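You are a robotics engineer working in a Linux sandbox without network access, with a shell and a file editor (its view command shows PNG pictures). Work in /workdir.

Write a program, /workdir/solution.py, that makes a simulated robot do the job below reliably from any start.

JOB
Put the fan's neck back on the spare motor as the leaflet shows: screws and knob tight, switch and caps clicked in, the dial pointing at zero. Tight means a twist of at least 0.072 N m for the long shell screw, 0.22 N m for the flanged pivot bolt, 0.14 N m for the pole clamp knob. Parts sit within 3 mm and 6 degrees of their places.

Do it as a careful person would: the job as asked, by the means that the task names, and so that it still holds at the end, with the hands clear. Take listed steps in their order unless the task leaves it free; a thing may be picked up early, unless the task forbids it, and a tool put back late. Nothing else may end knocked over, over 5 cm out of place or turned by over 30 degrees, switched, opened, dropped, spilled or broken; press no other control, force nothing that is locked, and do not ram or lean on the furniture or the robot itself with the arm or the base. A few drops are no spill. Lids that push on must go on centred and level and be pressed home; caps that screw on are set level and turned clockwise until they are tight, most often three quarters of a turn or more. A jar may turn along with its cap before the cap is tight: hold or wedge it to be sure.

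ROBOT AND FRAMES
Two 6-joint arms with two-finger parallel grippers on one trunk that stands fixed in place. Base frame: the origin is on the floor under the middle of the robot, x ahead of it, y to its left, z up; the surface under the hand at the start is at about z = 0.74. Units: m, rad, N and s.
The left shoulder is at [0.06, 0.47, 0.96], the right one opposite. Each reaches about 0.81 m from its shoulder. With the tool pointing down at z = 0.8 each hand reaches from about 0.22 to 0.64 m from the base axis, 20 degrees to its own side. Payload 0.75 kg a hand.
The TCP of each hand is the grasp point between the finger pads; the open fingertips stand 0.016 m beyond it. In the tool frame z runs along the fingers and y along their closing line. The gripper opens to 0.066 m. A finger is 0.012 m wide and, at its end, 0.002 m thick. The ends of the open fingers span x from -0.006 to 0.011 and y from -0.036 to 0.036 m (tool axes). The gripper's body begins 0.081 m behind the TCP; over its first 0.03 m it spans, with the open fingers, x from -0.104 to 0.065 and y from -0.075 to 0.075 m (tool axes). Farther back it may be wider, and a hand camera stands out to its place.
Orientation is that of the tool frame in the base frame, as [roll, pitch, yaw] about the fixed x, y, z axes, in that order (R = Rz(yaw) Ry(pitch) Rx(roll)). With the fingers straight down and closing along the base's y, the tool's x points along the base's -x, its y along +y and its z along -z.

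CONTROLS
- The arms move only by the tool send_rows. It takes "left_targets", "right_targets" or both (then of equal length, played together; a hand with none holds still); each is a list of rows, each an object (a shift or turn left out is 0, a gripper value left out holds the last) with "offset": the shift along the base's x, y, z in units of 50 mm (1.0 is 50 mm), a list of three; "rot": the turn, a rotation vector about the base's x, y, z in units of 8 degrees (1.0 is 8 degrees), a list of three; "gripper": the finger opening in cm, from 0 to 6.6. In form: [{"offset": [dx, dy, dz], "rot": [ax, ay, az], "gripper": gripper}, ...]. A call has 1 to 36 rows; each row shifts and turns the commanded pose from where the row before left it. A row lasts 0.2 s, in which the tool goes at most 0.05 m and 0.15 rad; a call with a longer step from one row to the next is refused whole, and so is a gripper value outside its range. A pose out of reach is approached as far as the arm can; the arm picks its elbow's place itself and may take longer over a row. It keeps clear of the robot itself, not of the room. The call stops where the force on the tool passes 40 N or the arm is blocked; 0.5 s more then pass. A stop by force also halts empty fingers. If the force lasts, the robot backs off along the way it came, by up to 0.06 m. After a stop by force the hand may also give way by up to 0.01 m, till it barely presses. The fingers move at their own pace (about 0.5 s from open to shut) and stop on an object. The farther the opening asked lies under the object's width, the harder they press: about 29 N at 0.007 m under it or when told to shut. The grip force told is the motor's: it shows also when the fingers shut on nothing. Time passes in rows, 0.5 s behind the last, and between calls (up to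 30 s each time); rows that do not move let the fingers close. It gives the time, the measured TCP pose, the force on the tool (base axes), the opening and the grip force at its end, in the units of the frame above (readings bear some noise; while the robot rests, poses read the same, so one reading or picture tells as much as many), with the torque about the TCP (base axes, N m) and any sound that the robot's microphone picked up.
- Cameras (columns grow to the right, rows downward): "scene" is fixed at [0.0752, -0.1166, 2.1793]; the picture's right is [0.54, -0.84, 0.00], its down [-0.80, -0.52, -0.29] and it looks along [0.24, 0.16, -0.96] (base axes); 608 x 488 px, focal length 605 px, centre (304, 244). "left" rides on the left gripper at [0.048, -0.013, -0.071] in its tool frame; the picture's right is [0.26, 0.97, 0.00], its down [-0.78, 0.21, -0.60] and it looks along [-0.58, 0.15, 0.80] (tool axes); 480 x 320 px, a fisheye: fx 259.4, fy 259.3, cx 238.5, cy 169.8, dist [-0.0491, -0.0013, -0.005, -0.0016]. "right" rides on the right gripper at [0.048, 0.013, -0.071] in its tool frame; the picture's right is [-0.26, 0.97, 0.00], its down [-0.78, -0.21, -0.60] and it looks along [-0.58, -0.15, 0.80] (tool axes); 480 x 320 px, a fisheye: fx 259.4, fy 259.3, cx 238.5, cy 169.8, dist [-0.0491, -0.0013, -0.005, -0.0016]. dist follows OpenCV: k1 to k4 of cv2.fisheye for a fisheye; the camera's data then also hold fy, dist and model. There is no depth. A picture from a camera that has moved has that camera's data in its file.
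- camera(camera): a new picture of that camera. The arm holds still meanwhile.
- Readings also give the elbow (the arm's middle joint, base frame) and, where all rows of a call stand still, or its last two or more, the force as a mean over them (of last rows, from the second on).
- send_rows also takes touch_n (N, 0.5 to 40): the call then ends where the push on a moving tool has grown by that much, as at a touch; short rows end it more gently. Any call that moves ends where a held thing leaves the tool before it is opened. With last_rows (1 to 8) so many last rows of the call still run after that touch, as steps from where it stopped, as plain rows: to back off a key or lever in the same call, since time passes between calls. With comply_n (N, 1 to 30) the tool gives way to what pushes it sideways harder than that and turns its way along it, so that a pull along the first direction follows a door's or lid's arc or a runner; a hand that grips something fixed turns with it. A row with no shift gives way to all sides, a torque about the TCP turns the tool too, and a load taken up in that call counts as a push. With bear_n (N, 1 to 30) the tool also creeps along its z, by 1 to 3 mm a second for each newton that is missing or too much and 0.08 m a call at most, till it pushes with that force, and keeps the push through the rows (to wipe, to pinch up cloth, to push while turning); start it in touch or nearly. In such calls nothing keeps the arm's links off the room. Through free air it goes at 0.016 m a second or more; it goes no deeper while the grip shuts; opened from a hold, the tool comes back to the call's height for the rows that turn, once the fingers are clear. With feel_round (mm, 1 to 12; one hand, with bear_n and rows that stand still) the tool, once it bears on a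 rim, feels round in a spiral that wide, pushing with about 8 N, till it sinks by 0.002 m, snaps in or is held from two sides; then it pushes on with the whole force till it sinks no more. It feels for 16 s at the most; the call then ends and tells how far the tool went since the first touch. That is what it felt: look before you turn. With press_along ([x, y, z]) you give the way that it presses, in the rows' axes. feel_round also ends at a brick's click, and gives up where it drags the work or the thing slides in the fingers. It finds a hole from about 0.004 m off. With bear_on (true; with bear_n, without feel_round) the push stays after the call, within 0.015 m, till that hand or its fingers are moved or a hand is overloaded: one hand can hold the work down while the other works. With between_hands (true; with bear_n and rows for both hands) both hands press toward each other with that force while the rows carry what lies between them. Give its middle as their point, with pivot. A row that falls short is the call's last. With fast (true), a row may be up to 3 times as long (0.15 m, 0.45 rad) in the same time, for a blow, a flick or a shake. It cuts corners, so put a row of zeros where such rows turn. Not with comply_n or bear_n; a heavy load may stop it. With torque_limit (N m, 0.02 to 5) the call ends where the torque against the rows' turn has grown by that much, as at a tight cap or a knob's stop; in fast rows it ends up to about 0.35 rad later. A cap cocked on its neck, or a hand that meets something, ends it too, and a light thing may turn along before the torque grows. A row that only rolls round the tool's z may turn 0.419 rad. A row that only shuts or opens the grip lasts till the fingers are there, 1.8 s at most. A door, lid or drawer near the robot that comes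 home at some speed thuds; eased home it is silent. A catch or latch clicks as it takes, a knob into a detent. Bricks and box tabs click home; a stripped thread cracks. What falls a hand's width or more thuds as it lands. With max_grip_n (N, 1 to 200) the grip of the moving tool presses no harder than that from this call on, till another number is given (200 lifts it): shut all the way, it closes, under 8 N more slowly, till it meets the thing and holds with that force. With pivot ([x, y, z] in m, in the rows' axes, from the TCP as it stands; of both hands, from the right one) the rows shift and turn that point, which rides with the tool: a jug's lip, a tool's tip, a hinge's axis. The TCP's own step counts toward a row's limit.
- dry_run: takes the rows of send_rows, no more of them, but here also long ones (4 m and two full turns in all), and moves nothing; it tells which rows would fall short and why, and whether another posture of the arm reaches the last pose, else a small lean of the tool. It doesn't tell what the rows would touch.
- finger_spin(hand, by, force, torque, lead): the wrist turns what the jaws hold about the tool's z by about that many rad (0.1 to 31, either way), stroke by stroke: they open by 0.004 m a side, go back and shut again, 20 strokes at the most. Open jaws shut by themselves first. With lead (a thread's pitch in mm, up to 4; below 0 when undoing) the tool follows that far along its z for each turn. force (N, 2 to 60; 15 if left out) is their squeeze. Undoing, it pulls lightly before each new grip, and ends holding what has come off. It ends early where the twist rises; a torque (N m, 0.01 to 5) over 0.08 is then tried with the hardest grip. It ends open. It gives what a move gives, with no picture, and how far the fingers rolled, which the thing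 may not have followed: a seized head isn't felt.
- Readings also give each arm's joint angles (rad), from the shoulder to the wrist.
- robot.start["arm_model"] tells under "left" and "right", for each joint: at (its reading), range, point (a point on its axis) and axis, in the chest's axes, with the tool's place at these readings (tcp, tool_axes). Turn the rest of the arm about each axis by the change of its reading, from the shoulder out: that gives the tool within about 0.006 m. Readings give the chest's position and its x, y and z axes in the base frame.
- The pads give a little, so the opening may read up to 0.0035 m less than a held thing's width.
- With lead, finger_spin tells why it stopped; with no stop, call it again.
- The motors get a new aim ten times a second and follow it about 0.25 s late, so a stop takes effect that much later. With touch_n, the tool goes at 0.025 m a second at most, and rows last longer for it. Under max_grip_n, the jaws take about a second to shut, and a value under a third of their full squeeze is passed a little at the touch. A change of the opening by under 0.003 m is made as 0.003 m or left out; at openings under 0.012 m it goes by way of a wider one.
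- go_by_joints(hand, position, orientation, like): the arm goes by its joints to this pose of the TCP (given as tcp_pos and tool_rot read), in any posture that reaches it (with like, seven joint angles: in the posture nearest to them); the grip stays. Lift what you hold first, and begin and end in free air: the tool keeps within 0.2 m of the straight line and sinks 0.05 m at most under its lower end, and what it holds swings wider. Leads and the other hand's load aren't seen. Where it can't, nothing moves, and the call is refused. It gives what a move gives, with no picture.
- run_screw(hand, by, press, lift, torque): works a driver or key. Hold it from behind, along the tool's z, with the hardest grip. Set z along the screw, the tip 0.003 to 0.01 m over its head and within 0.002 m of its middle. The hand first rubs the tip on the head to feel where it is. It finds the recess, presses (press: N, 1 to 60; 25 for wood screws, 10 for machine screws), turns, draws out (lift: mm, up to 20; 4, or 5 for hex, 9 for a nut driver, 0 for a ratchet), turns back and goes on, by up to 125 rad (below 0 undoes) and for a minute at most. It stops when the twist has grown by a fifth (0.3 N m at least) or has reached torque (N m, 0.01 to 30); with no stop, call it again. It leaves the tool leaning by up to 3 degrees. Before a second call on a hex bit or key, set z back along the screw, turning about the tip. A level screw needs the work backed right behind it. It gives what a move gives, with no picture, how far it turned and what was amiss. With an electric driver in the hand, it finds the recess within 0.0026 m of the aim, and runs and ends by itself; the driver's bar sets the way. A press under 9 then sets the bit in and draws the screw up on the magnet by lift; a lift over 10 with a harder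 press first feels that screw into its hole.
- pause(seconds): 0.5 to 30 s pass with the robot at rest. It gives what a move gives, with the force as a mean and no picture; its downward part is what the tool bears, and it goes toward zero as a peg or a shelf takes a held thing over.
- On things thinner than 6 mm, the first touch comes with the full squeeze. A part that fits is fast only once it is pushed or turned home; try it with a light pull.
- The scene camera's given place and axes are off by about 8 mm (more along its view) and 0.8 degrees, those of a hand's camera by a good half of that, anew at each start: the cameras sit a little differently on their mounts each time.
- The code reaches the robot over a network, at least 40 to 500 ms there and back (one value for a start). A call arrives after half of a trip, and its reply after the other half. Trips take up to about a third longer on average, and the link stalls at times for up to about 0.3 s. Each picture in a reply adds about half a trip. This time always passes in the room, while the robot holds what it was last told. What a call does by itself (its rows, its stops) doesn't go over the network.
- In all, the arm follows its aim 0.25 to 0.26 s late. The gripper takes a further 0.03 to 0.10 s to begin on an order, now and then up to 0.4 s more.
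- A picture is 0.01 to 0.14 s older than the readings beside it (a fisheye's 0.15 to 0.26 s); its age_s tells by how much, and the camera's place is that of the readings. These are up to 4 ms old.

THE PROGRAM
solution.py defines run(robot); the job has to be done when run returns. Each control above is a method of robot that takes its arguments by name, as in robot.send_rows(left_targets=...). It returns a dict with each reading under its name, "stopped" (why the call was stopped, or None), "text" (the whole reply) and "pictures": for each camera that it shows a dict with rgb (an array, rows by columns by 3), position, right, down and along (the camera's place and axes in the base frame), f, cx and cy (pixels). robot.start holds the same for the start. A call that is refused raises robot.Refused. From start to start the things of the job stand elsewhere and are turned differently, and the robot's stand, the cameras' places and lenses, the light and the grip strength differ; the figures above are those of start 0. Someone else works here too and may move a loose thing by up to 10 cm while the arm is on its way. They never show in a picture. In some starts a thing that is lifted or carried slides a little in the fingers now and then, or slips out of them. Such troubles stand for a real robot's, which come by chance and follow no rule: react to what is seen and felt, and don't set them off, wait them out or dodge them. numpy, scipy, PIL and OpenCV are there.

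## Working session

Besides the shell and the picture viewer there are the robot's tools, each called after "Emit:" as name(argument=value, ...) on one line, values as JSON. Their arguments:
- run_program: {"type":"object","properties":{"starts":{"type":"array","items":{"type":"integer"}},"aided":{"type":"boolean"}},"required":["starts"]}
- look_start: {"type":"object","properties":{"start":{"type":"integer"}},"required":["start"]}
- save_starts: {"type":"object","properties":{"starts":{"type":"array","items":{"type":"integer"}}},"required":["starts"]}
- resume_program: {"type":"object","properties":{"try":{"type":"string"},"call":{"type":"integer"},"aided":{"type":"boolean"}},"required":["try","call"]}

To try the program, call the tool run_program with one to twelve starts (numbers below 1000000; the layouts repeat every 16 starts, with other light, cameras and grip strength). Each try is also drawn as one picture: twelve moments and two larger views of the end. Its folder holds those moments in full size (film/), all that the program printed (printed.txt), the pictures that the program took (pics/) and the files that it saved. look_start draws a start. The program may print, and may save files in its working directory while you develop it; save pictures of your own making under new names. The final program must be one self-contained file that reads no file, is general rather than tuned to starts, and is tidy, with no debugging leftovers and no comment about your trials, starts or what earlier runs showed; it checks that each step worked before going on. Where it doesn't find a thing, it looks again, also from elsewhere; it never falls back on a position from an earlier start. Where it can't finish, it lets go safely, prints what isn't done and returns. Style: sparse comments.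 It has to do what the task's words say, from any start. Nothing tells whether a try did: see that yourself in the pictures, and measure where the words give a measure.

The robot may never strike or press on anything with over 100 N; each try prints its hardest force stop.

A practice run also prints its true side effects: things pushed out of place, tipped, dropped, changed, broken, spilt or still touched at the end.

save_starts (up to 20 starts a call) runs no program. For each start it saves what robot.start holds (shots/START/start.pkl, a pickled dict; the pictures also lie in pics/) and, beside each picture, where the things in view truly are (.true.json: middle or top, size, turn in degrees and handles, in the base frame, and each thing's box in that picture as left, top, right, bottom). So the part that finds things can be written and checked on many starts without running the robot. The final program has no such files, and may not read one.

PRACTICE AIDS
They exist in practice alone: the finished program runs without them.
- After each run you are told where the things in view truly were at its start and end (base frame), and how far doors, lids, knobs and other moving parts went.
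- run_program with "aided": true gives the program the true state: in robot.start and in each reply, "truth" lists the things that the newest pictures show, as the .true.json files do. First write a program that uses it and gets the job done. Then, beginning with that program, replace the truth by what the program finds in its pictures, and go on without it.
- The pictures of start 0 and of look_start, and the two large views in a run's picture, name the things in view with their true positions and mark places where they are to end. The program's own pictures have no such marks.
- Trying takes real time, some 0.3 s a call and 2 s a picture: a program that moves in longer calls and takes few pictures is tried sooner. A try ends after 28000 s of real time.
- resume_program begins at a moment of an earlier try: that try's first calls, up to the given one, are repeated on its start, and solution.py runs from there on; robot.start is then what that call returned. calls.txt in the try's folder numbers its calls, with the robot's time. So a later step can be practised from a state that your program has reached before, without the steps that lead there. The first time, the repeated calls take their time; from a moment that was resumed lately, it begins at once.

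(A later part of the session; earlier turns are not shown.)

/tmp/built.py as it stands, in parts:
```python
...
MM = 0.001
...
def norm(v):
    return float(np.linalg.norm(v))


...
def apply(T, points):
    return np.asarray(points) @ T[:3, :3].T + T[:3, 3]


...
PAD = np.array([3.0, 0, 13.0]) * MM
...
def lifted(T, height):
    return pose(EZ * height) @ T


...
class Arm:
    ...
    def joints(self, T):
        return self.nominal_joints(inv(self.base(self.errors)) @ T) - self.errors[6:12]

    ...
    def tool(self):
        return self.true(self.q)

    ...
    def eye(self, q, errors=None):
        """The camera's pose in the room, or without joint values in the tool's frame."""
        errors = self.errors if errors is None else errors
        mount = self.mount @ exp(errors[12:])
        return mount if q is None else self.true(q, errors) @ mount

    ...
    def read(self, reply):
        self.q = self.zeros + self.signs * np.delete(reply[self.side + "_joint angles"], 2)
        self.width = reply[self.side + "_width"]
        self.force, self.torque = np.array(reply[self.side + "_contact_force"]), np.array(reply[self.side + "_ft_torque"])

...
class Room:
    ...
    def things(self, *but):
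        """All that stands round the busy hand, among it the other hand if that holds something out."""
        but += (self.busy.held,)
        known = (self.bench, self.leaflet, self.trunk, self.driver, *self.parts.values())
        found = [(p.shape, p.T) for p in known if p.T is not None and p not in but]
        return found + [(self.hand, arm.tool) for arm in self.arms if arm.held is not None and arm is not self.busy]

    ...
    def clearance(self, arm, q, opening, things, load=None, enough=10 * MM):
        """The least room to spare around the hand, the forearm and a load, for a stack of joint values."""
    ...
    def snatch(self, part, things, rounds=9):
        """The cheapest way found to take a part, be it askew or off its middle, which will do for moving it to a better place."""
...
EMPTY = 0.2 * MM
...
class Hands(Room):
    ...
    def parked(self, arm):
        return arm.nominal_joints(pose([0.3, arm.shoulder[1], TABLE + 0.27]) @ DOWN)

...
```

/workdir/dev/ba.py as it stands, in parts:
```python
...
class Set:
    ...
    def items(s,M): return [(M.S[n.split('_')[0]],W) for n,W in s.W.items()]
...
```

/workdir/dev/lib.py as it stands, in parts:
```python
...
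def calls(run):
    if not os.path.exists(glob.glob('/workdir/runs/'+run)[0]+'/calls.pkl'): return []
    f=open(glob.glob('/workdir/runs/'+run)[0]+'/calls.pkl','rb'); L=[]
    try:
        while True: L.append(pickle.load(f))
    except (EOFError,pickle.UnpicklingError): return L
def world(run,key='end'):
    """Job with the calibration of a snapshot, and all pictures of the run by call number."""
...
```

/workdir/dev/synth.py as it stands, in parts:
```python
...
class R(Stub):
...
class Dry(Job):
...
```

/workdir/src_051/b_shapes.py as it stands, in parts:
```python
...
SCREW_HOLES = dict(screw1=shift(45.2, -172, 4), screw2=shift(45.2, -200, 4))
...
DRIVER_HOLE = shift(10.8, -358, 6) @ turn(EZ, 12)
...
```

```bash
cd /workdir; sed -n 259,260p runs/051_start507/log.txt | cut -c1-900; cat > dev/q1.py <<'E'
from lib import *
run,st,a,b=sys.argv[1],sys.argv[2],int(sys.argv[3]),int(sys.argv[4])
job,P=world(run,st); L=calls(run)
for n,name,k,r in L:
    if a<=n<=b and 'clock' in r:
        side=k.get('hand') or ('left' if 'left_targets' in k else 'right'); arm=job.arms[side=='right']; arm.read(r)
        sp=[job.clearance(arm,arm.q[None],arm.width,th,enough=40*MM)[0]*1e3 for th in ([(job.driver.shape,job.driver.T)],[(job.bench.shape,job.bench.T)],[(job.trunk.shape,job.trunk.T)])]
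        print(n,name[:4],side,len(k.get(side+'_targets',[])),'pad',apply(arm.tool,PAD)*1e3,'z',arm.tool[:3,2],'q',arm.q,'w %.1f'%(arm.width*1e3),'F',arm.force.round(),'spare drv/bench/trunk',np.round(sp),r['stopped'] or '')
E
cd dev; export OMP_NUM_THREADS=1 OPENBLAS_NUM_THREADS=1; python q1.py 051_start503 knob 1181 1250 | awk 'NR<8 || NR%4==0 || NR>58' | cut -c1-220; python q1.py 051_start515 bolt 812 822 | cut -c1-240
```

```text
   s 0.5,0.1,1.4 Fz-13;   s -0.5,0.9,1.1 Fz-15;   s -0.6,0.6,1.1 Fz-13;   s -0.6,0.6,1.1 Fz-14;   s -0.6,0.6,1.1 Fz-16;   s -1.1,0.4,0.5 Fz-17;   s -0.7,0.5,1.5 Fz-18;   s -0.8,0.4,1.4 Fz-20;   s -0.7,0.5,1.9 Fz-20;   s -0.8,0.3,1.6 Fz-20;   s -1.0,0.2,1.3 Fz-18;   s -1.0,0.1,2.1 Fz-19;   s -1.1,0.1,2.0 Fz-20;   s -0.8,0.3,2.7 Fz-22;   s -0.8,0.3,2.7 Fz-22;   s -1.0,0.2,3.4 Fz-24;   s -1.0,0.2,3.4 Fz-24;1009 1581s TEXT stopped (right hand): the force on the tool passed its limit at 40 N (the readings are from after the stop); the commanded pose is now the measured one
1010 1582s TROUBLE the right arm was stopped
1181 send left 12 pad [296.32 481.97 998.64] z [ 0.01  0.06 -1.  ] q [-0.   -1.76  1.93  0.    1.4  -0.2 ] w 65.9 F [10. -1.  2.] spare drv/bench/trunk [40. 40. 40.] 
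1182 go_b left 0 pad [295.13 481.97 998.83] z [ 0.    0.06 -1.  ] q [-0.   -1.76  1.93  0.    1.4  -0.2 ] w 65.9 F [ 6. -2.  1.] spare drv/bench/trunk [40. 40. 40.] 
1183 send right 29 pad [649.75 -14.38 843.31] z [ 0.77  0.26 -0.58] q [ 0.75 -0.31  0.6  -0.81  0.58  1.38] w 65.9 F [-16. -16.   4.] spare drv/bench/trunk [ 6. 35. 40.] 
1184 go_b right 0 pad [649.39 -14.64 841.63] z [ 0.77  0.26 -0.58] q [ 0.75 -0.32  0.61 -0.82  0.56  1.4 ] w 65.9 F [8. 9. 1.] spare drv/bench/trunk [ 5. 33. 40.] 
1186 send right 2 pad [648.96 -15.02 817.71] z [ 0.77  0.26 -0.59] q [ 0.75 -0.27  0.61 -0.86  0.54  1.45] w 51.9 F [-15. -13.   7.] spare drv/bench/trunk [ 3. 23. 40.] 
1187 go_b right 0 pad [649.01 -15.   818.73] z [ 0.77  0.26 -0.59] q [ 0.75 -0.28  0.61 -0.86  0.54  1.44] w 51.9 F [ 16.  16. -10.] spare drv/bench/trunk [ 3. 24. 40.] 
1188 go_b right 0 pad [649.34 -15.1  820.7 ] z [ 0.77  0.26 -0.58] q [ 0.75 -0.28  0.61 -0.87  0.54  1.46] w 51.9 F [ 20.  20. -10.] spare drv/bench/trunk [ 3. 25. 40.] 
1189 go_b right 0 pad [649.4  -15.85 820.78] z [ 0.77  0.26 -0.58] q [ 0.75 -0.28  0.61 -0.87  0.54  1.45] w 51.9 F [ 0. -1. -2.] spare drv/bench/trunk [ 3. 25. 40.] 
1193 go_b right 0 pad [650.25 -14.06 817.64] z [ 0.77  0.26 -0.58] q [ 0.75 -0.27  0.61 -0.9   0.53  1.48] w 51.9 F [10. 10. -4.] spare drv/bench/trunk [ 3. 22. 40.] 
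1197 go_b right 0 pad [647.97 -15.3  813.52] z [ 0.76  0.26 -0.59] q [ 0.75 -0.27  0.62 -0.87  0.53  1.45] w 51.9 F [-5. -6. -4.] spare drv/bench/trunk [ 2. 20. 40.] 
1201 go_b right 0 pad [650.81 -16.79 810.89] z [ 0.77  0.26 -0.58] q [ 0.75 -0.26  0.61 -0.9   0.53  1.48] w 51.9 F [14. 13. -8.] spare drv/bench/trunk [ 1. 18. 40.] 
1205 send right 1 pad [651.13 -15.4  805.76] z [ 0.77  0.26 -0.58] q [ 0.75 -0.25  0.6  -0.92  0.52  1.5 ] w 51.9 F [-7. -5.  6.] spare drv/bench/trunk [ 1. 16. 40.] 
1209 go_b right 0 pad [650.32 -15.41 801.46] z [ 0.77  0.26 -0.58] q [ 0.75 -0.24  0.6  -0.91  0.52  1.5 ] w 51.9 F [ 2.  3. -4.] spare drv/bench/trunk [ 1. 12. 40.] 
1213 go_b right 0 pad [650.54 -16.75 797.03] z [ 0.77  0.26 -0.58] q [ 0.75 -0.23  0.6  -0.93  0.52  1.51] w 51.9 F [ 2.  1. -1.] spare drv/bench/trunk [ 1.  8. 40.] 
1217 go_b right 0 pad [650.13 -16.74 784.41] z [ 0.77  0.26 -0.58] q [ 0.75 -0.21  0.6  -0.96  0.51  1.54] w 51.9 F [-12. -12.   6.] spare drv/bench/trunk [ 1.  2. 40.] 
1221 go_b right 0 pad [649.69 -16.2  784.09] z [ 0.77  0.26 -0.58] q [ 0.75 -0.21  0.6  -0.95  0.5   1.53] w 51.9 F [-3. -4. -1.] spare drv/bench/trunk [ 1.  2. 40.] 
1225 go_b right 0 pad [651.37 -17.92 773.45] z [ 0.77  0.26 -0.58] q [ 0.74 -0.18  0.58 -0.97  0.5   1.55] w 51.9 F [ 16.  16. -14.] spare drv/bench/trunk [-1.  2. 40.] 
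1229 go_b right 0 pad [651.34 -17.35 775.98] z [ 0.77  0.26 -0.58] q [ 0.74 -0.19  0.59 -0.98  0.49  1.56] w 51.9 F [ 19.  20. -12.] spare drv/bench/trunk [-1.  2. 40.] 
1233 go_b right 0 pad [652.12 -18.5  770.01] z [ 0.77  0.26 -0.58] q [ 0.74 -0.18  0.58 -0.98  0.49  1.56] w 51.9 F [-14. -14.   9.] spare drv/bench/trunk [-2.  3. 40.] 
1237 go_b right 0 pad [652.38 -15.85 766.05] z [ 0.77  0.27 -0.58] q [ 0.74 -0.16  0.57 -0.99  0.48  1.58] w 51.9 F [ 0.  1. -2.] spare drv/bench/trunk [-1.  3. 40.] 
1240 go_b right 0 pad [652.13 -16.86 761.59] z [ 0.77  0.27 -0.58] q [ 0.74 -0.15  0.57 -1.01  0.47  1.6 ] w 51.9 F [-2. -2.  5.] spare drv/bench/trunk [-1.  1. 35.] 
1241 send right 1 pad [651.09 -16.5  759.7 ] z [ 0.77  0.27 -0.58] q [ 0.74 -0.15  0.57 -0.99  0.47  1.58] w 31.3 F [-8. -9.  6.] spare drv/bench/trunk [-1. -1. 40.] 
1242 send right 10 pad [651.1  -18.38 760.8 ] z [ 0.76  0.27 -0.59] q [ 0.74 -0.16  0.57 -0.95  0.48  1.53] w 31.3 F [-4. -4.  1.] spare drv/bench/trunk [-3.  2. 40.] stopped in row 3 (right hand): the force on the tool 
1243 go_b right 0 pad [651.01 -18.74 760.52] z [ 0.76  0.27 -0.59] q [ 0.74 -0.16  0.57 -0.94  0.48  1.53] w 31.3 F [-2. -2. -1.] spare drv/bench/trunk [-3.  2. 40.] 
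1244 send right 1 pad [650.9 -18.7 760.4] z [ 0.76  0.27 -0.6 ] q [ 0.74 -0.16  0.57 -0.94  0.48  1.53] w 31.3 F [-2. -3. -1.] spare drv/bench/trunk [-3.  2. 40.] 
1245 send right 11 pad [650.49 -18.84 760.23] z [ 0.75  0.27 -0.6 ] q [ 0.74 -0.16  0.58 -0.93  0.47  1.52] w 31.3 F [-4. -6.  1.] spare drv/bench/trunk [-5.  2. 40.] stopped in row 3 (right hand): the force on the tool 
1246 go_b right 0 pad [650.72 -19.4  760.98] z [ 0.75  0.27 -0.6 ] q [ 0.74 -0.17  0.58 -0.93  0.47  1.52] w 31.3 F [ 6.  5. -5.] spare drv/bench/trunk [-5.  3. 40.] 
1247 send right 1 pad [650.72 -19.4  760.98] z [ 0.75  0.27 -0.6 ] q [ 0.74 -0.17  0.58 -0.93  0.47  1.52] w 31.3 F [ 7.  5. -4.] spare drv/bench/trunk [-5.  3. 40.] 
1248 send right 11 pad [650.56 -18.69 762.39] z [ 0.75  0.28 -0.6 ] q [ 0.73 -0.17  0.58 -0.91  0.47  1.49] w 31.3 F [-5. -9.  2.] spare drv/bench/trunk [-6.  4. 40.] stopped in row 3 (right hand): the force on the tool 
1249 go_b right 0 pad [650.   -18.86 761.63] z [ 0.75  0.28 -0.6 ] q [ 0.73 -0.17  0.58 -0.9   0.47  1.48] w 31.3 F [ 1.  0. -4.] spare drv/bench/trunk [-6.  3. 40.] 
1250 send right 1 pad [649.89 -18.81 761.52] z [ 0.75  0.28 -0.6 ] q [ 0.73 -0.17  0.58 -0.9   0.47  1.48] w 31.3 F [ 1. -1. -3.] spare drv/bench/trunk [-6.  3. 40.] 
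812 go_b right 0 pad [540.04 -10.35 758.18] z [-0.07  0.51 -0.86] q [ 0.61 -0.2   0.48  0.54  1.07  2.66] w 29.9 F [-4. -4.  4.] spare drv/bench/trunk [ 6.  1. 34.] 
813 go_b right 0 pad [540.23 -10.27 758.21] z [-0.07  0.51 -0.86] q [ 0.61 -0.2   0.48  0.54  1.06  2.66] w 29.9 F [-4. -2.  6.] spare drv/bench/trunk [ 6.  1. 34.] 
814 go_b right 0 pad [540.61 -10.35 757.13] z [-0.07  0.51 -0.86] q [ 0.61 -0.2   0.47  0.54  1.07  2.67] w 29.9 F [-18. -13.   5.] spare drv/bench/trunk [ 6.  1. 29.] 
815 send right 1 pad [543.86 -12.65 759.39] z [-0.06  0.52 -0.85] q [ 0.6  -0.2   0.47  0.54  1.07  2.66] w 0.2 F [-3. -3.  5.] spare drv/bench/trunk [ 7.  7. 40.] 
816 send right 4 pad [539.63  -9.93 786.23] z [-0.07  0.52 -0.85] q [ 0.61 -0.25  0.48  0.54  1.11  2.69] w 0.2 F [14. 12. -7.] spare drv/bench/trunk [ 4. 10. 40.] 
818 send right 30 pad [534.97 -16.14 791.69] z [-0.1   0.49 -0.87] q [ 0.61 -0.26  0.47  0.51  1.16  2.77] w 0.2 F [-16.  -9.  -3.] spare drv/bench/trunk [ 2. 11. 40.] stopped in row 3 (right hand): the force on the tool passed its limit at
819 go_b right 0 pad [535.35 -15.69 791.36] z [-0.09  0.49 -0.87] q [ 0.61 -0.26  0.47  0.52  1.15  2.76] w 0.2 F [ 8.  6. -3.] spare drv/bench/trunk [ 2. 11. 40.] 
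820 send right 1 pad [535.35 -15.69 791.36] z [-0.09  0.49 -0.87] q [ 0.61 -0.26  0.47  0.52  1.15  2.76] w 0.2 F [ 7.  6. -3.] spare drv/bench/trunk [ 2. 11. 40.] 
821 send right 1 pad [536.25 -16.61 791.35] z [-0.09  0.49 -0.87] q [ 0.61 -0.26  0.47  0.52  1.15  2.76] w 14.3 F [-2. -2.  0.] spare drv/bench/trunk [ 2. 11. 40.] 
822 send right 11 pad [535.45 -17.02 873.  ] z [-0.09  0.49 -0.87] q [ 0.61 -0.34  0.36  0.48  1.32  2.86] w 14.3 F [ 6.  3. -7.] spare drv/bench/trunk [ 9. 40. 40.] 
```

View /workdir/runs/051_start503/film.png

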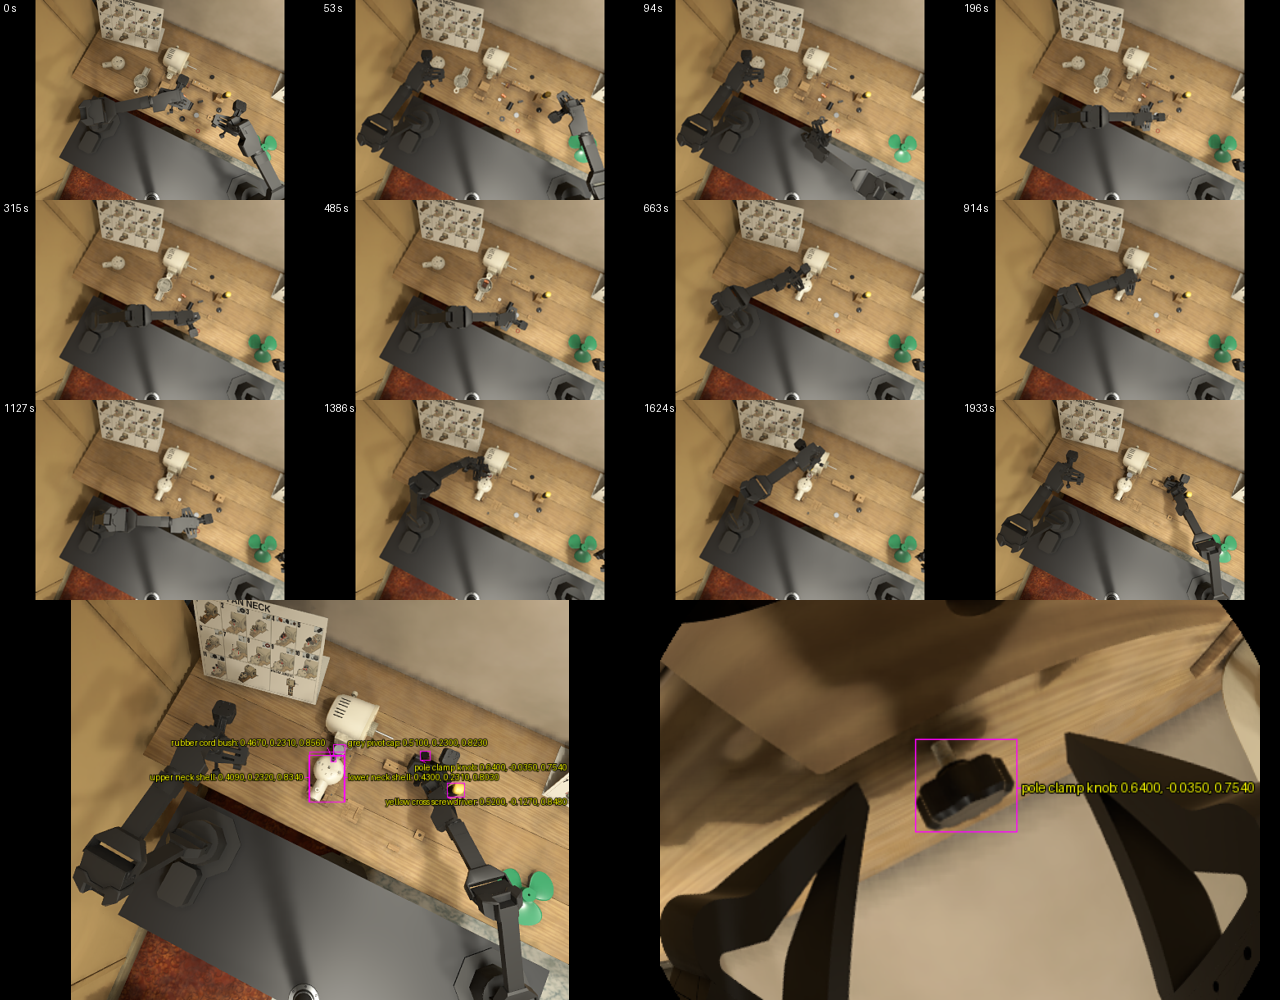

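```bash
cd /workdir/dev; export OMP_NUM_THREADS=1 OPENBLAS_NUM_THREADS=1; cat > q2.py <<'E'
from lib import *
import synth
LAY=synth.LAY
for i in range(int(sys.argv[1]),int(sys.argv[2])):
    job=synth.Dry(synth.R(synth.S0['start'])); _,B,T,L=LAY[i]; job.bench.T,job.leaflet.T,job.driver.T=B,L,B@DRIVER_HOLE
    for a in job.arms: a.q=a.aim=job.parked(a)
    for k in job.parts: job.parts[k].T=T.get(k,B@SCREW_HOLES.get(k,np.eye(4)))
    out=[]
    for k,p in job.parts.items():
        if k in SCREW_HOLES or norm((p.T-job.driver.T)[:2,3])>0.25: continue
        keep={kk:job.parts[kk].T for kk in('lower','upper')}
        t0=time.time(); a=job.snatch(p,job.things(p),4); t1=time.time(); b=job.snatch(p,job.things(p,job.driver),4)
        def gap(t): return job.clearance(t.arm,t.arm.joints(np.array([t.tool,lifted(t.tool,.03)])),t.opening,[(job.driver.shape,job.driver.T)],enough=40*MM).min()*1e3 if t.arm else np.nan
        if not gap(a)>20 or a.cost>b.cost+1: out.append('%s %.1f(%.0f)/%.1f(%.0f)%s %.1fs'%(k,a.cost,gap(a),b.cost,gap(b),b.arm.side[0] if b.arm else '',t1-t0))
    print(i,' | '.join(out),flush=True)
E
(python q2.py 0 8 > /tmp/a.txt & python q2.py 8 16 > /tmp/b.txt; wait); cat /tmp/a.txt /tmp/b.txt; cd ..; cat runs/04[5-9]_*/log.txt runs/05*/log.txt | grep -o "gripped.* w [0-3]\.[0-9] " | grep -o "w [0-9.]*" | sort | uniq -c | tr '\n' ' '; grep -n "DRIVER_HOLE\|def driver_shape" -A6 src/b_shapes.py | head -40
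```

```text
0 ring 1.1(3)/1.0(-12)r 0.4s | terminal 1.9(2)/1.1(-19)r 0.3s | cap 0.5(16)/0.5(22)r 0.4s | knob 0.7(13)/0.9(31)r 0.2s
1 ring 1.1(4)/1.0(6)r 0.3s | cap 0.6(12)/0.5(6)r 0.4s | knob 1.5(6)/0.7(-14)r 0.5s
2 washer 4.2(3)/4.2(2)l 3.2s | cap 0.5(16)/0.5(19)r 0.3s | knob 3.2(2)/1.9(-36)r 0.8s | dial 1.0(9)/1.1(17)r 0.2s
3 ring 1.1(4)/1.0(8)r 0.3s | bolt 14.5(2)/9.4(-24)r 2.3s | cap 0.5(18)/0.5(9)r 0.3s
4 ring 1.1(5)/1.0(6)r 0.3s | terminal 0.6(10)/0.4(-27)r 0.6s | washer 4.3(2)/4.4(1)l 3.3s
5 capacitor 0.4(13)/0.4(16)r 0.6s | washer 1.7(4)/1.3(13)r 0.4s | cap 0.5(20)/0.5(13)r 0.3s | knob 1.2(6)/1.3(-8)r 0.2s | dial 1.4(5)/0.8(-11)r 0.7s
6 ring 1.1(3)/1.0(9)l 0.4s | terminal 0.4(12)/0.4(39)r 0.7s | bolt 8.9(4)/8.5(18)l 1.9s
7 capacitor 0.5(18)/0.5(20)r 0.1s | knob inf(nan)/3.5(-38)r 0.3s
8 ring 1.1(2)/1.0(7)r 0.4s | cap 0.5(13)/0.5(18)l 0.3s | knob 0.8(10)/1.0(5)r 0.4s | dial 1.3(7)/0.9(-20)r 0.7s
9 ring 1.1(5)/1.0(6)r 1.2s | terminal 0.4(6)/0.4(21)r 0.9s | washer 4.1(3)/4.2(3)l 4.6s | bush 1.3(7)/1.4(-4)l 0.5s | cap 0.5(11)/0.5(17)l 0.9s | knob 1.6(8)/1.8(8)r 0.2s
10 ring 1.2(4)/1.0(7)r 0.3s | capacitor 0.9(5)/0.7(-2)r 0.1s | cap 0.6(9)/0.6(18)r 0.3s | knob 1.0(3)/0.6(-2)r 0.2s
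11 ring 1.2(2)/1.2(-15)r 0.2s | washer 4.1(5)/3.8(-0)r 2.5s | knob 1.3(7)/1.1(4)r 0.1s
12 sleeve 7.6(3)/11.2(-0)l 0.5s | washer 4.3(3)/4.2(3)r 3.5s | knob 2.2(5)/1.9(-37)r 1.1s
13 ring 2.5(3)/2.2(-8)r 0.7s | sleeve 1.7(7)/1.2(4)r 0.1s | washer 4.2(3)/4.2(4)r 1.9s | bolt 1.6(7)/1.6(4)r 0.4s | cap 0.6(16)/0.6(19)r 0.4s | dial 1.6(16)/0.8(-12)r 0.3s
14 ring 1.0(5)/1.0(10)r 0.3s | washer 4.1(3)/4.1(3)r 2.1s | bolt 2.2(10)/2.4(12)r 1.3s | knob 2.2(17)/1.7(-28)r 0.3s
15 ring 1.2(4)/1.0(6)r 0.3s | washer 4.1(4)/4.1(-0)r 2.3s | bolt 3.2(1)/2.6(-2)r 1.5s | knob 1.1(2)/1.0(3)r 0.2s | dial 0.9(7)/0.8(2)r 0.3s
     10 w 0.0       2 w 0.2       1 w 1.8       1 w 2.3       1 w 2.5       1 w 2.7       1 w 2.8       2 w 3.1       2 w 3.2       1 w 3.4 9:DRIVER_HOLE = shift(10.8, -358, 6) @ turn(EZ, 12)
10-
11-
12-def lying(z):
13-    """Lays a lathe's axis along x at height z; its own x then points down."""
14-    return shift(z=z) @ turn(EY, 90)
15-
--
76:def driver_shape():
77-    handle = [(0, 99.5), (4.6, 99.6), (8, 100.5), (10.6, 102.5), (12.6, 105.5), (13.1, 110.5), (12.2, 116.5), (12, 122.5), (13.2, 130.4),
78-              (15, 140.2), (15.8, 150), (16.1, 165), (16.1, 194), (14.4, 199), (10.7, 202), (3.8, 204), (0, 204.1)]
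79-    return Shape([Lathe([(0, 0), (0.8, 0), (3, 5), (3, 100), (0, 100)]), Squarish(handle, 2.7, (126, 188.3))])
80-
81-
82-def hand_shape():cat: 'runs/04[5-9]_*/log.txt': No such file or directory
```

```bash
cd /workdir; grep -H -A3 "gripped.* w [01]\.[0-9] " runs/0[345]*/log.txt 2>/dev/null | sed 's/   s [^;]*;//g' | cut -c1-150 | grep -v "^--" | awk '{print}' | grep -A2 "w [01]\.[1-9] " | head -50; cat runs/05*/log.txt | grep -o "stroke.* w [0-3]\.[0-9] " | grep -o "w [0-9.]*" | sort | uniq -c | tr '\n' ' '; grep -n "EMPTY" src/*.py | cut -c1-170
```

```text
runs/035_start98/log.txt:778 1033s gripped 0.9,0.3,3.1 rot -0.0,-0.3,-0.1 F -10.0,7.3,9.0 w 0.6 z 32.1
runs/035_start98/log.txt-780 1034s grasp pivot bolt n 28 score 0.15 moved 0.2,0.2,-0.0 0.2,-0.1,0.7 est-true -0.8,-0.0,-2.5 tilt 71/88 yaw 121/51.0
runs/035_start98/log.txt-780 1034s TROUBLE the pivot bolt isn't in the fingers
--
runs/035_start98/log.txt:811 1105s gripped 0.9,-0.8,3.9 rot -0.5,0.2,0.2 F -8.7,7.8,7.0 w 0.3 z 34.2
runs/035_start98/log.txt-813 1107s grasp pivot bolt n 102 score 0.15 moved 0.2,-0.2,0.1 -0.5,-0.6,-0.1 est-true -0.9,-0.8,-1.8 tilt 72/88 yaw 151/64.0
runs/035_start98/log.txt-813 1107s TROUBLE the pivot bolt isn't in the fingers
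--
runs/037_start118/log.txt:814 1072s gripped 3.8,1.1,0.8 rot -0.4,-0.3,0.5 F -9.3,10.8,5.6 w 0.3 z 23.5
runs/037_start118/log.txt-816 1075s grasp pivot bolt n 62 score 0.18 moved -0.5,0.4,-0.3 0.7,0.1,-1.7 est-true 0.2,2.6,-2.7 tilt 70/87 yaw 7/134.0
runs/037_start118/log.txt-816 1075s TROUBLE the pivot bolt isn't in the fingers
--
runs/040_start163/log.txt:1079 1752s gripped 0.3,0.8,-0.1 rot 0.1,-0.3,0.3 F -14.4,-9.6,3.8 w 0.3 z 25.9
runs/040_start163/log.txt-1089 1764s grasp pivot bolt n 46 score 0.05 moved 0.1,0.2,-0.0 -0.1,0.0,-0.5 est-true 5.1,5.3,-2.0 tilt 97/117 yaw -103/-29.
runs/040_start163/log.txt-1089 1764s TROUBLE the pivot bolt isn't in the fingers
--
runs/040_start166/log.txt:832 1113s gripped 2.8,1.2,0.6 rot -0.4,-0.1,0.5 F -10.2,12.9,4.3 w 0.4 z 23.3
runs/040_start166/log.txt-834 1116s grasp pivot bolt n 65 score 0.17 moved 0.0,-0.2,0.2 -0.7,0.4,0.4 est-true 2.0,2.1,-1.2 tilt 72/87 yaw -93/133.0
runs/040_start166/log.txt-834 1116s TROUBLE the pivot bolt isn't in the fingers
--
runs/040_start213/log.txt:133 277s gripped 0.9,-0.1,1.6 rot -0.5,0.3,0.4 F -4.5,2.2,5.7 w 0.3 z 37.3
runs/040_start213/log.txt-135 279s grasp pivot bolt n 90 score 0.18 moved -0.5,0.0,0.1 -0.1,0.2,-1.6 est-true 4.1,1.7,-4.3 tilt 84/101 yaw -132/76.0
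runs/040_start213/log.txt-135 279s TROUBLE the pivot bolt isn't in the fingers
--
runs/050_start406/log.txt:1534 3534s gripped -0.9,1.1,-3.9 rot 0.2,0.2,0.0 F -5.2,6.5,1.4 w 1.8 z 45.0
runs/050_start406/log.txt-1534 3534s TROUBLE the pole sleeve isn't in the fingers
runs/050_start406/log.txt-1547 3558s rack 0.43 148
--
runs/051_start507/log.txt:841 1319s gripped 1.5,-2.0,2.7 rot -0.3,0.2,0.2 F -3.0,4.6,4.6 w 0.2 z 32.3
runs/051_start507/log.txt-843 1321s grasp pivot bolt n 85 score 0.17 moved 0.8,0.2,0.0 0.6,-0.6,-1.9 
runs/051_start507/log.txt-847 1328s settled 0.8,-1.1,5.2 rot -0.9,-0.8,-0.2 F 1.9,-1.3,5.0 w 0.2 z 38.3
runs/051_start507/log.txt-855 1337s refine pivot bolt n 150 score 0.34 moved 0.1,4.1,0.0 0.0,-0.4,-1.3 
runs/051_start510/log.txt:1013 1365s gripped 3.3,2.0,7.7 rot -0.3,-0.6,1.0 F -6.6,-4.7,15.0 w 0.0 z 26.0
--
runs/051_start515/log.txt:815 1128s gripped 3.4,-3.1,2.4 rot -0.5,-0.4,0.3 F -3.2,-3.0,4.9 w 0.2 z 29.5
runs/051_start515/log.txt-817 1130s grasp pivot bolt n 26 score 0.19 moved -1.2,-1.9,-0.1 0.1,-0.2,3.2 
runs/051_start515/log.txt-818 1132s TEXT stopped in row 3 (right hand): the force on the tool passed its limit at 62 N (the readings are from after th
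     58 w 0.0 src/g_hands.py:5:EMPTY = 0.2 * MM
src/g_hands.py:88:        elif arm.width < EMPTY:
src/i_driver.py:210:        return arm.width > EMPTY
src/j_job.py:174:            if arm.width > EMPTY and (alone or abs(arm.width - arm.span) < 2.5 * MM):
src/j_job.py:208:        self.dropped |= bool(holders) and all(arm.width < EMPTY for arm in holders)
```

```bash
cd /workdir; cat src/b_shapes.py | sed -n 1,110p; cat dev/ed.py
```

```text
# ---------------------------------------------------------------- what the things look like

# In the cradle's frame, whose origin lies on the table under the pivot post.
TOP = (-290, 385), (-900, 625)
SCREW_HOLES = dict(screw1=shift(45.2, -172, 4), screw2=shift(45.2, -200, 4))
KNOB_HOLE = shift(45.2, -263.7, 15.6)
DRIVER_HOLE = shift(10.8, -358, 6) @ turn(EZ, 12)


def lying(z):
    """Lays a lathe's axis along x at height z; its own x then points down."""
    return shift(z=z) @ turn(EY, 90)


def cradle_shape():
    plate, seat, cheek, gap, side, step, saddle = 9.4, 55.8, 71.9, 19.9, 33.0, 40.1, (-167.4, -145.7)
    solids = [
        box((-175.3, step), 91.0, (0, plate)),
        box((step, 181.0), (-71.6, 87.4), (0, plate)),
        box((-99.5, -44.5), 59.0, (plate, 45.4)),
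        box(saddle, 2 * gap, (plate, seat), False),
        box(saddle, (gap, side), (plate, cheek)),
        box(saddle, (-side, -gap), (plate, cheek)),
        box((-13.5, 13.1), 30.8, (plate, 48.5)),
    ]
    marks = [circle(3.7, plate + 0.3, x, y) for x in (-129.6, 20.5) for y in (-37.9, 37.9)]
    marks += [line((x, -gap, seat), (x, gap, seat)) for x in saddle]
    return Shape(solids, marks)


def motor_shape():
    under, lug_top, mount, axis = 48.5, 57.7, 26.4, shift(115, 0, 75.5) @ turn(EX, 90)
    section = [(a * x, b * z) for a in (1, -1) for b in (1, -1) for x, z in ((1, 0.38), (0.82, 0.82), (0.38, 1))]
    return Shape([
        tube(18.8, under, lug_top),
        box((10.0, mount), 28.0, (under, lug_top), False),
        tube(7.3, lug_top, 79.2, 3.2),
        box((mount, 51.5), (-33.2, 28.8), (47.9, 102.2)),
        Hull([(115 + r * x, y, 75.5 + r * z) for x, z in section for y, r in ((-63, 66), (58, 60), (82, 44))], False),
        tube(20, 60, 82, place=axis, drawn=False),
        tube(5, 60, 143, place=axis, drawn=False),
        box((170, 205), (15, 55), (55, 95), False),
    ])


def stands_shape():
    rack_top, block_top, tray, rail, rails, seat_top = 26.1, 70.0, 5.8, 6.4, (-172.0, -127.3), 12.2
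    solids = [
        box((28.2, 62.1), (-284.6, -154.9), (0, rack_top)),
        box((-13.7, 35.9), (-382.9, -333.4), (0, block_top)),
        box((-183.5, -116.2), (-154.7, -95.3), (0, tray)),
        box(rails, (-140.8, -135.6), (tray, rail)),
        box(rails, (-114.0, -108.8), (tray, rail)),
        box((-139.7, -109.6), (-374.7, -344.7), (0, seat_top)),
        box((-208.4, -191.0), (-319.7, -280.2), (0, 8.8)),
    ]
    row = 45.2
    marks = [circle(3.1, rack_top, row, -229.7), circle(3.0, rack_top, row, -263.7),
             circle(4.0, block_top, 11.1, -358.1), circle(5.5, seat_top, -124.6, -359.8)]
    return Shape(solids, marks)


def surroundings_shape():
    """The walls, and the other fan with its propeller and leaflet."""
    return Shape([
        box((-500, 500), (645, 800), (0, 900), False),
        box((385, 500), (-1300, 800), (0, 900), False),
        tube(105, 0, 36, place=shift(-142, -746), drawn=False),
        box((-290, 200), (-1300, -905), (0, 450), False),
        Hull([(x, y, z) for y in (-1100, -675) for x, z in ((175, 0), (310, 270), (385, 270), (385, 0))], False),
    ])


def driver_shape():
    handle = [(0, 99.5), (4.6, 99.6), (8, 100.5), (10.6, 102.5), (12.6, 105.5), (13.1, 110.5), (12.2, 116.5), (12, 122.5), (13.2, 130.4),
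              (15, 140.2), (15.8, 150), (16.1, 165), (16.1, 194), (14.4, 199), (10.7, 202), (3.8, 204), (0, 204.1)]
    return Shape([Lathe([(0, 0), (0.8, 0), (3, 5), (3, 100), (0, 100)]), Squarish(handle, 2.7, (126, 188.3))])


def hand_shape():
    """A hand that holds the screwdriver."""
    fingers = [Hull(s.corners / MM + [0, 14 * side, 0], False) for side in (1, -1) for s in finger_shape(side, 1.5).solids]
    boxes = ((38, 68), 60, (-100, -63)), ((-35, 35), 154, (-115, -81)), ((-108, 0), 60, (-135, -81)), (78, 78, (-240, -100))
    return Shape(fingers + [box(*sides, False) for sides in boxes])


def leaflet_shape():
    return Shape([Hull([(x, y, z) for y in (-210, 210) for x, z in ((-96.5, 0), (35, 266), (96.5, 266), (96.5, 0))])])


def lower_shape():
    rim, floor, outer, inner, top, eye, lobe = 29.9, 9.5, 48.8, 45.8, 29.5, 71.7, 17.9
    end, pipe, bore, post, under, fence = -107.3, 19.5, 16.5, 35.1, 20.5, 14.9
    bowl = Lathe([(0, 0), (33.2, 0), (44.4, 12), (outer, 24), (outer, rim), (inner, rim), (44, 20), (39.1, floor), (0, floor)])
    lip, lip_end = 13.0, end + 2
    trough = Lathe([(lip, end), (pipe, end), (pipe, -44), (bore, -44), (bore, lip_end), (lip, lip_end)], lying(rim), 1)
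    thick, thin, hole, shoulder, post_top = 5.2, 4.4, 2.2, rim, 33.4
    posts = [Lathe([(hole, floor), (thick, floor), (thick, shoulder), (thin, shoulder), (thin, post_top), (hole, post_top)],
                   shift(y=y)) for y in (-post, post)]
    web = 12.9
    solids = [bowl, trough, tube(lobe, under, top, 8.4, shift(eye)), box((46, eye - 12), 2 * web, (under, top), False)]
    marks = [line((47, y, top), (eye - 13, y, top)) for y in (-web, web)]
    wall, square, apart, length, width = 0.9, 15.3, 26.6, 8.0, 17.5
    for x, a, b in ((-apart, length, width), (0, square, square), (apart, length, width)):
        for s in (1, -1):
            solids.append(box((x + s * a, x + s * (a + wall)), 2 * b, (floor, fence), False))
            solids.append(box((x - a - wall, x + a + wall), (s * b, s * (b + wall)), (floor, fence), False))
        for w, z in ((0, floor), (0, fence), (wall, fence)):
import re
def sub(f,a,b,cnt=1):
    f='/workdir/'+(f if '/' in f else __import__('glob').glob('/workdir/src/'+f+'_*')[0][9:]); s=open(f).read(); assert a in s,('missing',a[:60]); open(f,'w').write(s.replace(a,b) if cnt==0 else s.replace(a,b,cnt))
def put(f,name,text):
    """Replaces the def/class of that name (at the indentation of text)."""
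    f='/workdir/'+(f if '/' in f else __import__('glob').glob('/workdir/src/'+f+'_*')[0][9:]); s=open(f).read()
    m=re.search(r'^( *)(def|class) %s\b.*\n(?:(?:\1 .*)?\n)*'%name,s,re.M); assert m,name
    old=m.group(0); tail=old[len(old.rstrip('\n')):]
    open(f,'w').write(s[:m.start()]+(text.strip('\n')+tail if text.strip() else '')+s[m.end():])
```

```bash
cd /workdir
W=150 dev/L 051_start501 "." "STEP ring" | head -50; W=150 dev/L 051_start501 "STEP bolt" "STEP bush" | head -60; cat dev/x7.py; grep -c "seen.*False" runs/05*/log.txt | grep -v ":0"; grep -H "seen.*False" runs/05*/log.txt | cut -c1-140
```

```text
14 28s register 0.52 1258 52.3,52.2,52.1,51.9,51.7,51.5,51.5,51.4,51.2,51.1,51.0,50.9,50.9,50.8,50.8,50.6,50.6,50.3,49.1,49.1,49.1,48.8,48.6,48.6,48.5
28 62s register 0.56 1252 56.9,56.8,56.8,56.6,56.4,56.2,56.1,56.1,56.1,55.9,55.6,55.5,55.5,54.5,50.7,50.5,50.4,50.3,50.1,48.1
74 168s leaflet 0.4912514
74 168s rack 0.41 167
74 168s rack 0.39 169
127 344s seen ring True 
127 344s seen lower True 
127 344s seen switch True 
127 344s seen terminal True 
127 344s seen capacitor True 
127 344s seen sleeve True 
127 344s seen upper True 
127 344s seen screw1 True 
127 344s seen screw2 True 
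127 344s seen washer True 
127 344s seen bolt False 
127 344s seen bush True 
127 344s seen cap True 
127 344s seen knob True 
127 344s seen dial True 
127 344s STEP ring real 540 cpu 77
127 344s route tilt ring 0.17 left direct tilt 7 slope 0 w 37 open 44
132 360s refine tilt ring n 270 score 0.56 moved 0.0,-0.0,-0.2 0.6,0.5,0.0 
143 374s gripped -1.1,-1.1,-1.0 rot -0.1,-0.3,-0.2 F -6.1,14.4,4.3 w 36.4 z 17.1
145 376s grasp tilt ring n 234 score 0.48 moved 0.0,0.3,0.1 -0.2,-0.2,-0.0 
148 381s grasp tilt ring n 235 score 0.54 moved 0.0,0.0,-0.1 -0.4,0.1,0.0 
159 396s inserted 0.8,0.2,-0.2 rot 0.3,0.1,-0.5 F 3.5,-3.1,8.3 w 36.4 z 74.8
164 402s refine tilt ring n 200 score 0.54 moved 0.2,-0.8,-0.4 0.7,0.8,0.0 
164 402s refine tilt ring n 200 score 0.56 moved 0.5,-0.9,-1.0 2.5,0.5,0.0 
164 402s STEP lower real 581 cpu 78
164 402s route lower shell 0.04 left direct tilt 0 slope 0 w 39 open 46
167 407s refine lower shell n 1951 score 0.56 moved 0.1,0.2,-0.8 -0.1,0.1,0.0 
176 419s gripped -0.6,0.2,0.2 rot 0.4,0.9,0.0 F -5.2,3.5,1.7 w 38.1 z 40.5
178 420s grasp lower shell n 1506 score 0.53 moved 0.7,-0.1,0.7 -0.2,-0.9,-0.2 
181 425s grasp lower shell n 1456 score 0.48 moved -1.2,-0.2,-4.1 -1.0,4.7,0.0 
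192 440s inserted -0.7,-0.9,-0.8 rot 0.1,0.1,0.1 F -1.8,1.8,8.2 w 38.1 z 86.7
197 445s refine lower shell n 1801 score 0.52 moved -0.5,-0.6,-0.5 0.0,0.1,0.3 
197 445s refine lower shell n 1801 score 0.52 moved -0.5,-0.6,-0.5 0.0,0.1,0.3 
197 445s STEP switch real 618 cpu 81
197 445s route switch 0.08 right via tilt 8 slope 0 w 28 open 34
202 460s refine switch n 350 score 0.54 moved 0.3,0.3,-0.5 -0.4,0.1,-0.6 
208 468s gripped 1.1,0.9,0.5 rot 0.1,-0.1,-0.2 F -14.7,-14.5,3.5 w 26.9 z 27.3
210 469s grasp switch n 302 score 0.54 moved 0.3,0.3,0.4 0.2,0.6,0.0 
221 484s refine switch n 364 score 0.52 moved 0.8,1.3,0.0 -0.0,0.0,0.9 
221 484s route switch 1.40 right direct tilt 38 slope 0 w 28 open 34
224 492s refine switch n 349 score 0.41 moved -1.0,-0.1,-0.3 0.5,0.0,3.4 
235 505s gripped -1.0,-1.5,-2.1 rot -0.5,0.3,-0.3 F -1.2,-3.5,3.9 w 26.9 z 20.2
237 507s grasp switch n 296 score 0.53 moved 0.5,-0.8,-1.0 1.9,0.7,-0.5 
240 515s grasp switch n 295 score 0.62 moved -0.3,-1.3,0.6 -1.9,0.8,-0.1 
240 515s refine lower shell n 1665 score 0.50 moved 0.1,0.1,0.0 0.0,-0.0,0.0 
977 1653s STEP bolt real 1879 cpu 144
977 1653s route pivot bolt 1.47 left via tilt 15 slope -1 w 8 open 15
981 1674s refine pivot bolt n 137 score 0.20 moved 0.2,-0.3,-0.0 -0.1,0.5,-1.4 
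986 1680s gripped -1.9,2.6,-2.5 rot -0.1,0.1,0.0 F -3.5,-0.4,2.9 w 0.0 z 26.5
988 1682s grasp pivot bolt n 112 score 0.12 moved 4.3,0.8,4.1 -3.3,-20.8,7.8 
988 1682s TROUBLE the pivot bolt isn't in the fingers
1001 1706s peak 0.6,0.6,0.7 0.11
1001 1706s peak 0.7,0.6,0.8 0.05
1001 1706s rummaged -0.32
1010 1725s peak 0.6,0.6,0.8 0.11
1010 1725s peak 0.6,0.5,0.7 0.11
1010 1725s rummaged -0.27
1019 1746s peak 0.6,0.6,0.8 0.16
1019 1746s peak 0.7,0.6,0.7 0.09
1019 1746s rummaged 0.54
1019 1746s route pivot bolt 1.80 left via tilt 25 slope -0 w 8 open 15
1022 1767s refine pivot bolt n 124 score 0.16 moved 2.9,0.4,0.3 -0.0,0.3,1.0 
1022 1767s TROUBLE the pivot bolt isn't where it was
1035 1794s peak 0.6,0.4,0.7 0.12
1035 1794s peak 0.6,0.6,0.8 0.11
1035 1794s rummaged -0.39
1045 1821s peak 0.6,0.6,0.8 0.18
1045 1821s peak 0.7,0.6,0.7 0.08
1045 1821s rummaged 0.16
1054 1845s peak 0.6,0.6,0.7 0.19
1054 1845s peak 0.7,0.6,0.7 0.12
1054 1845s rummaged 0.20
1054 1845s route pivot bolt 1.66 left via tilt 23 slope 1 w 8 open 15
1057 1869s refine pivot bolt n 147 score 0.14 moved 1.0,-1.5,0.1 0.0,-0.9,2.7 
1057 1869s TROUBLE the pivot bolt isn't where it was
1069 1891s peak 0.6,0.5,0.7 0.09
1069 1891s peak 0.6,0.6,0.8 0.09
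1069 1891s rummaged 0.60
1078 1910s peak 0.6,0.5,0.7 0.10
1078 1910s peak 0.7,0.6,0.7 0.09
1078 1910s rummaged 0.43
1087 1930s peak 0.6,0.6,0.8 0.19
1087 1930s peak 0.7,0.6,0.7 0.13
1087 1930s rummaged 0.13
1105 1966s peak 0.5,0.3,0.7 0.17
1105 1966s peak 0.4,0.3,0.7 0.07
1105 1966s rummaged -0.41
1118 2009s peak 0.5,0.3,0.7 0.09
1118 2009s peak 0.4,0.3,0.7 0.07
1118 2009s rummaged 0
1130 2040s peak 0.7,0.6,0.7 0.07
1130 2040s peak 0.4,0.4,0.7 0.05
1130 2040s rummaged -0.08
1177 2160s peak 0.7,0.3,0.9 0.57
1177 2160s peak 0.7,0.3,0.7 0.53
1177 2160s rummaged 0.18
1197 2223s peak 0.7,0.3,0.7 0.61
1197 2223s peak 0.7,0.3,0.9 0.57
1197 2223s rummaged -0.02
1217 2277s peak 0.7,0.3,0.7 0.71
1217 2277s peak 0.7,0.3,0.7 0.63
1217 2277s rummaged 0.82
1217 2277s TROUBLE the pivot bolt can't be found
1232 2326s peak 0.6,0.6,0.7 0.15
1232 2326s peak 0.6,0.6,0.8 0.12
# x7.py RUN... : locate all parts afresh from the survey's pictures
import lib
from lib import *
for run in sys.argv[1:]:
    d='/workdir/runs/'+run; key='ring' if os.path.exists(d+'/state_ring.pkl') else 'end'
    job,P=world(run,key); n=pickle.load(open(f'{d}/state_{key}.pkl','rb'))['n']; P=[p for k,p in P.items() if k<=n][:int(os.environ.get('N',22))]
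    for p in P: p.arm.place(p)
    for k,p in job.parts.items():
        if k not in SCREW_HOLES: p.T=None
    if job.leaflet.T is None: job.leaflet.T=job.bench.T@shift(140,340); job.find_leaflet(P)
    W={}
    def note(w,*a):
        if w=='found':
            for worth,p,fit,views in a[0]: W.setdefault(p.name,[]).append((worth,apply(fit.T,p.shape.middle)))
    lib.note=note; t0=time.process_time(); low,high,cells=job.patch(apply(job.bench.T,[-0.08,-0.15,0]),.75); job.locate(P,low,high); job.s=int(run.split('start')[1]); out=[]
    for k,p in job.parts.items():
        if k in SCREW_HOLES: continue
        if p.T is None: out.append(k+' MISSING'); continue
        e,t=truth_err(job,dict(truth=job.truth),k,p.T)
        best=max(w for w,m in W[p.name] if norm(m-apply(p.T,p.shape.middle))<.02); ghost=max([w for w,m in W[p.name] if norm(m-apply(p.T,p.shape.middle))>.02]+[0])
        if norm(e)>3 or k=='bolt': out.append('%s err %.0f worth %.2f next %.2f'%(k,norm(e),best,ghost))
    print(run,'cpu %.0f'%(time.process_time()-t0),*out,sep='; ',flush=True)
runs/050_start402/log.txt:1
runs/050_start403/log.txt:1
runs/050_start406/log.txt:1
runs/050_start410/log.txt:1
runs/050_start412/log.txt:1
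runs/051_start501/log.txt:1
runs/051_start508/log.txt:1
runs/051_start511/log.txt:1
runs/051_start515/log.txt:1
runs/050_start402/log.txt:106 236s seen bolt False est-true 0.7,-0.6,0.2 tilt 71/71 yaw -97/95.0
runs/050_start403/log.txt:79 187s seen bolt False est-true -0.5,0.2,-0.0 tilt 71/72 yaw -158/-140.0
runs/050_start406/log.txt:81 203s seen bolt False est-true 0.7,0.1,0.1 tilt 71/71 yaw -95/-165.0
runs/050_start410/log.txt:80 181s seen bolt False est-true -0.0,-0.2,-1.5 tilt 71/71 yaw -71/3.0
runs/050_start412/log.txt:81 185s seen bolt False est-true 1.1,0.1,-0.7 tilt 82/85 yaw -93/-100.0
runs/051_start501/log.txt:127 344s seen bolt False 
runs/051_start508/log.txt:80 182s seen bolt False 
runs/051_start511/log.txt:85 217s seen bolt False 
runs/051_start515/log.txt:78 178s seen bolt False 
```

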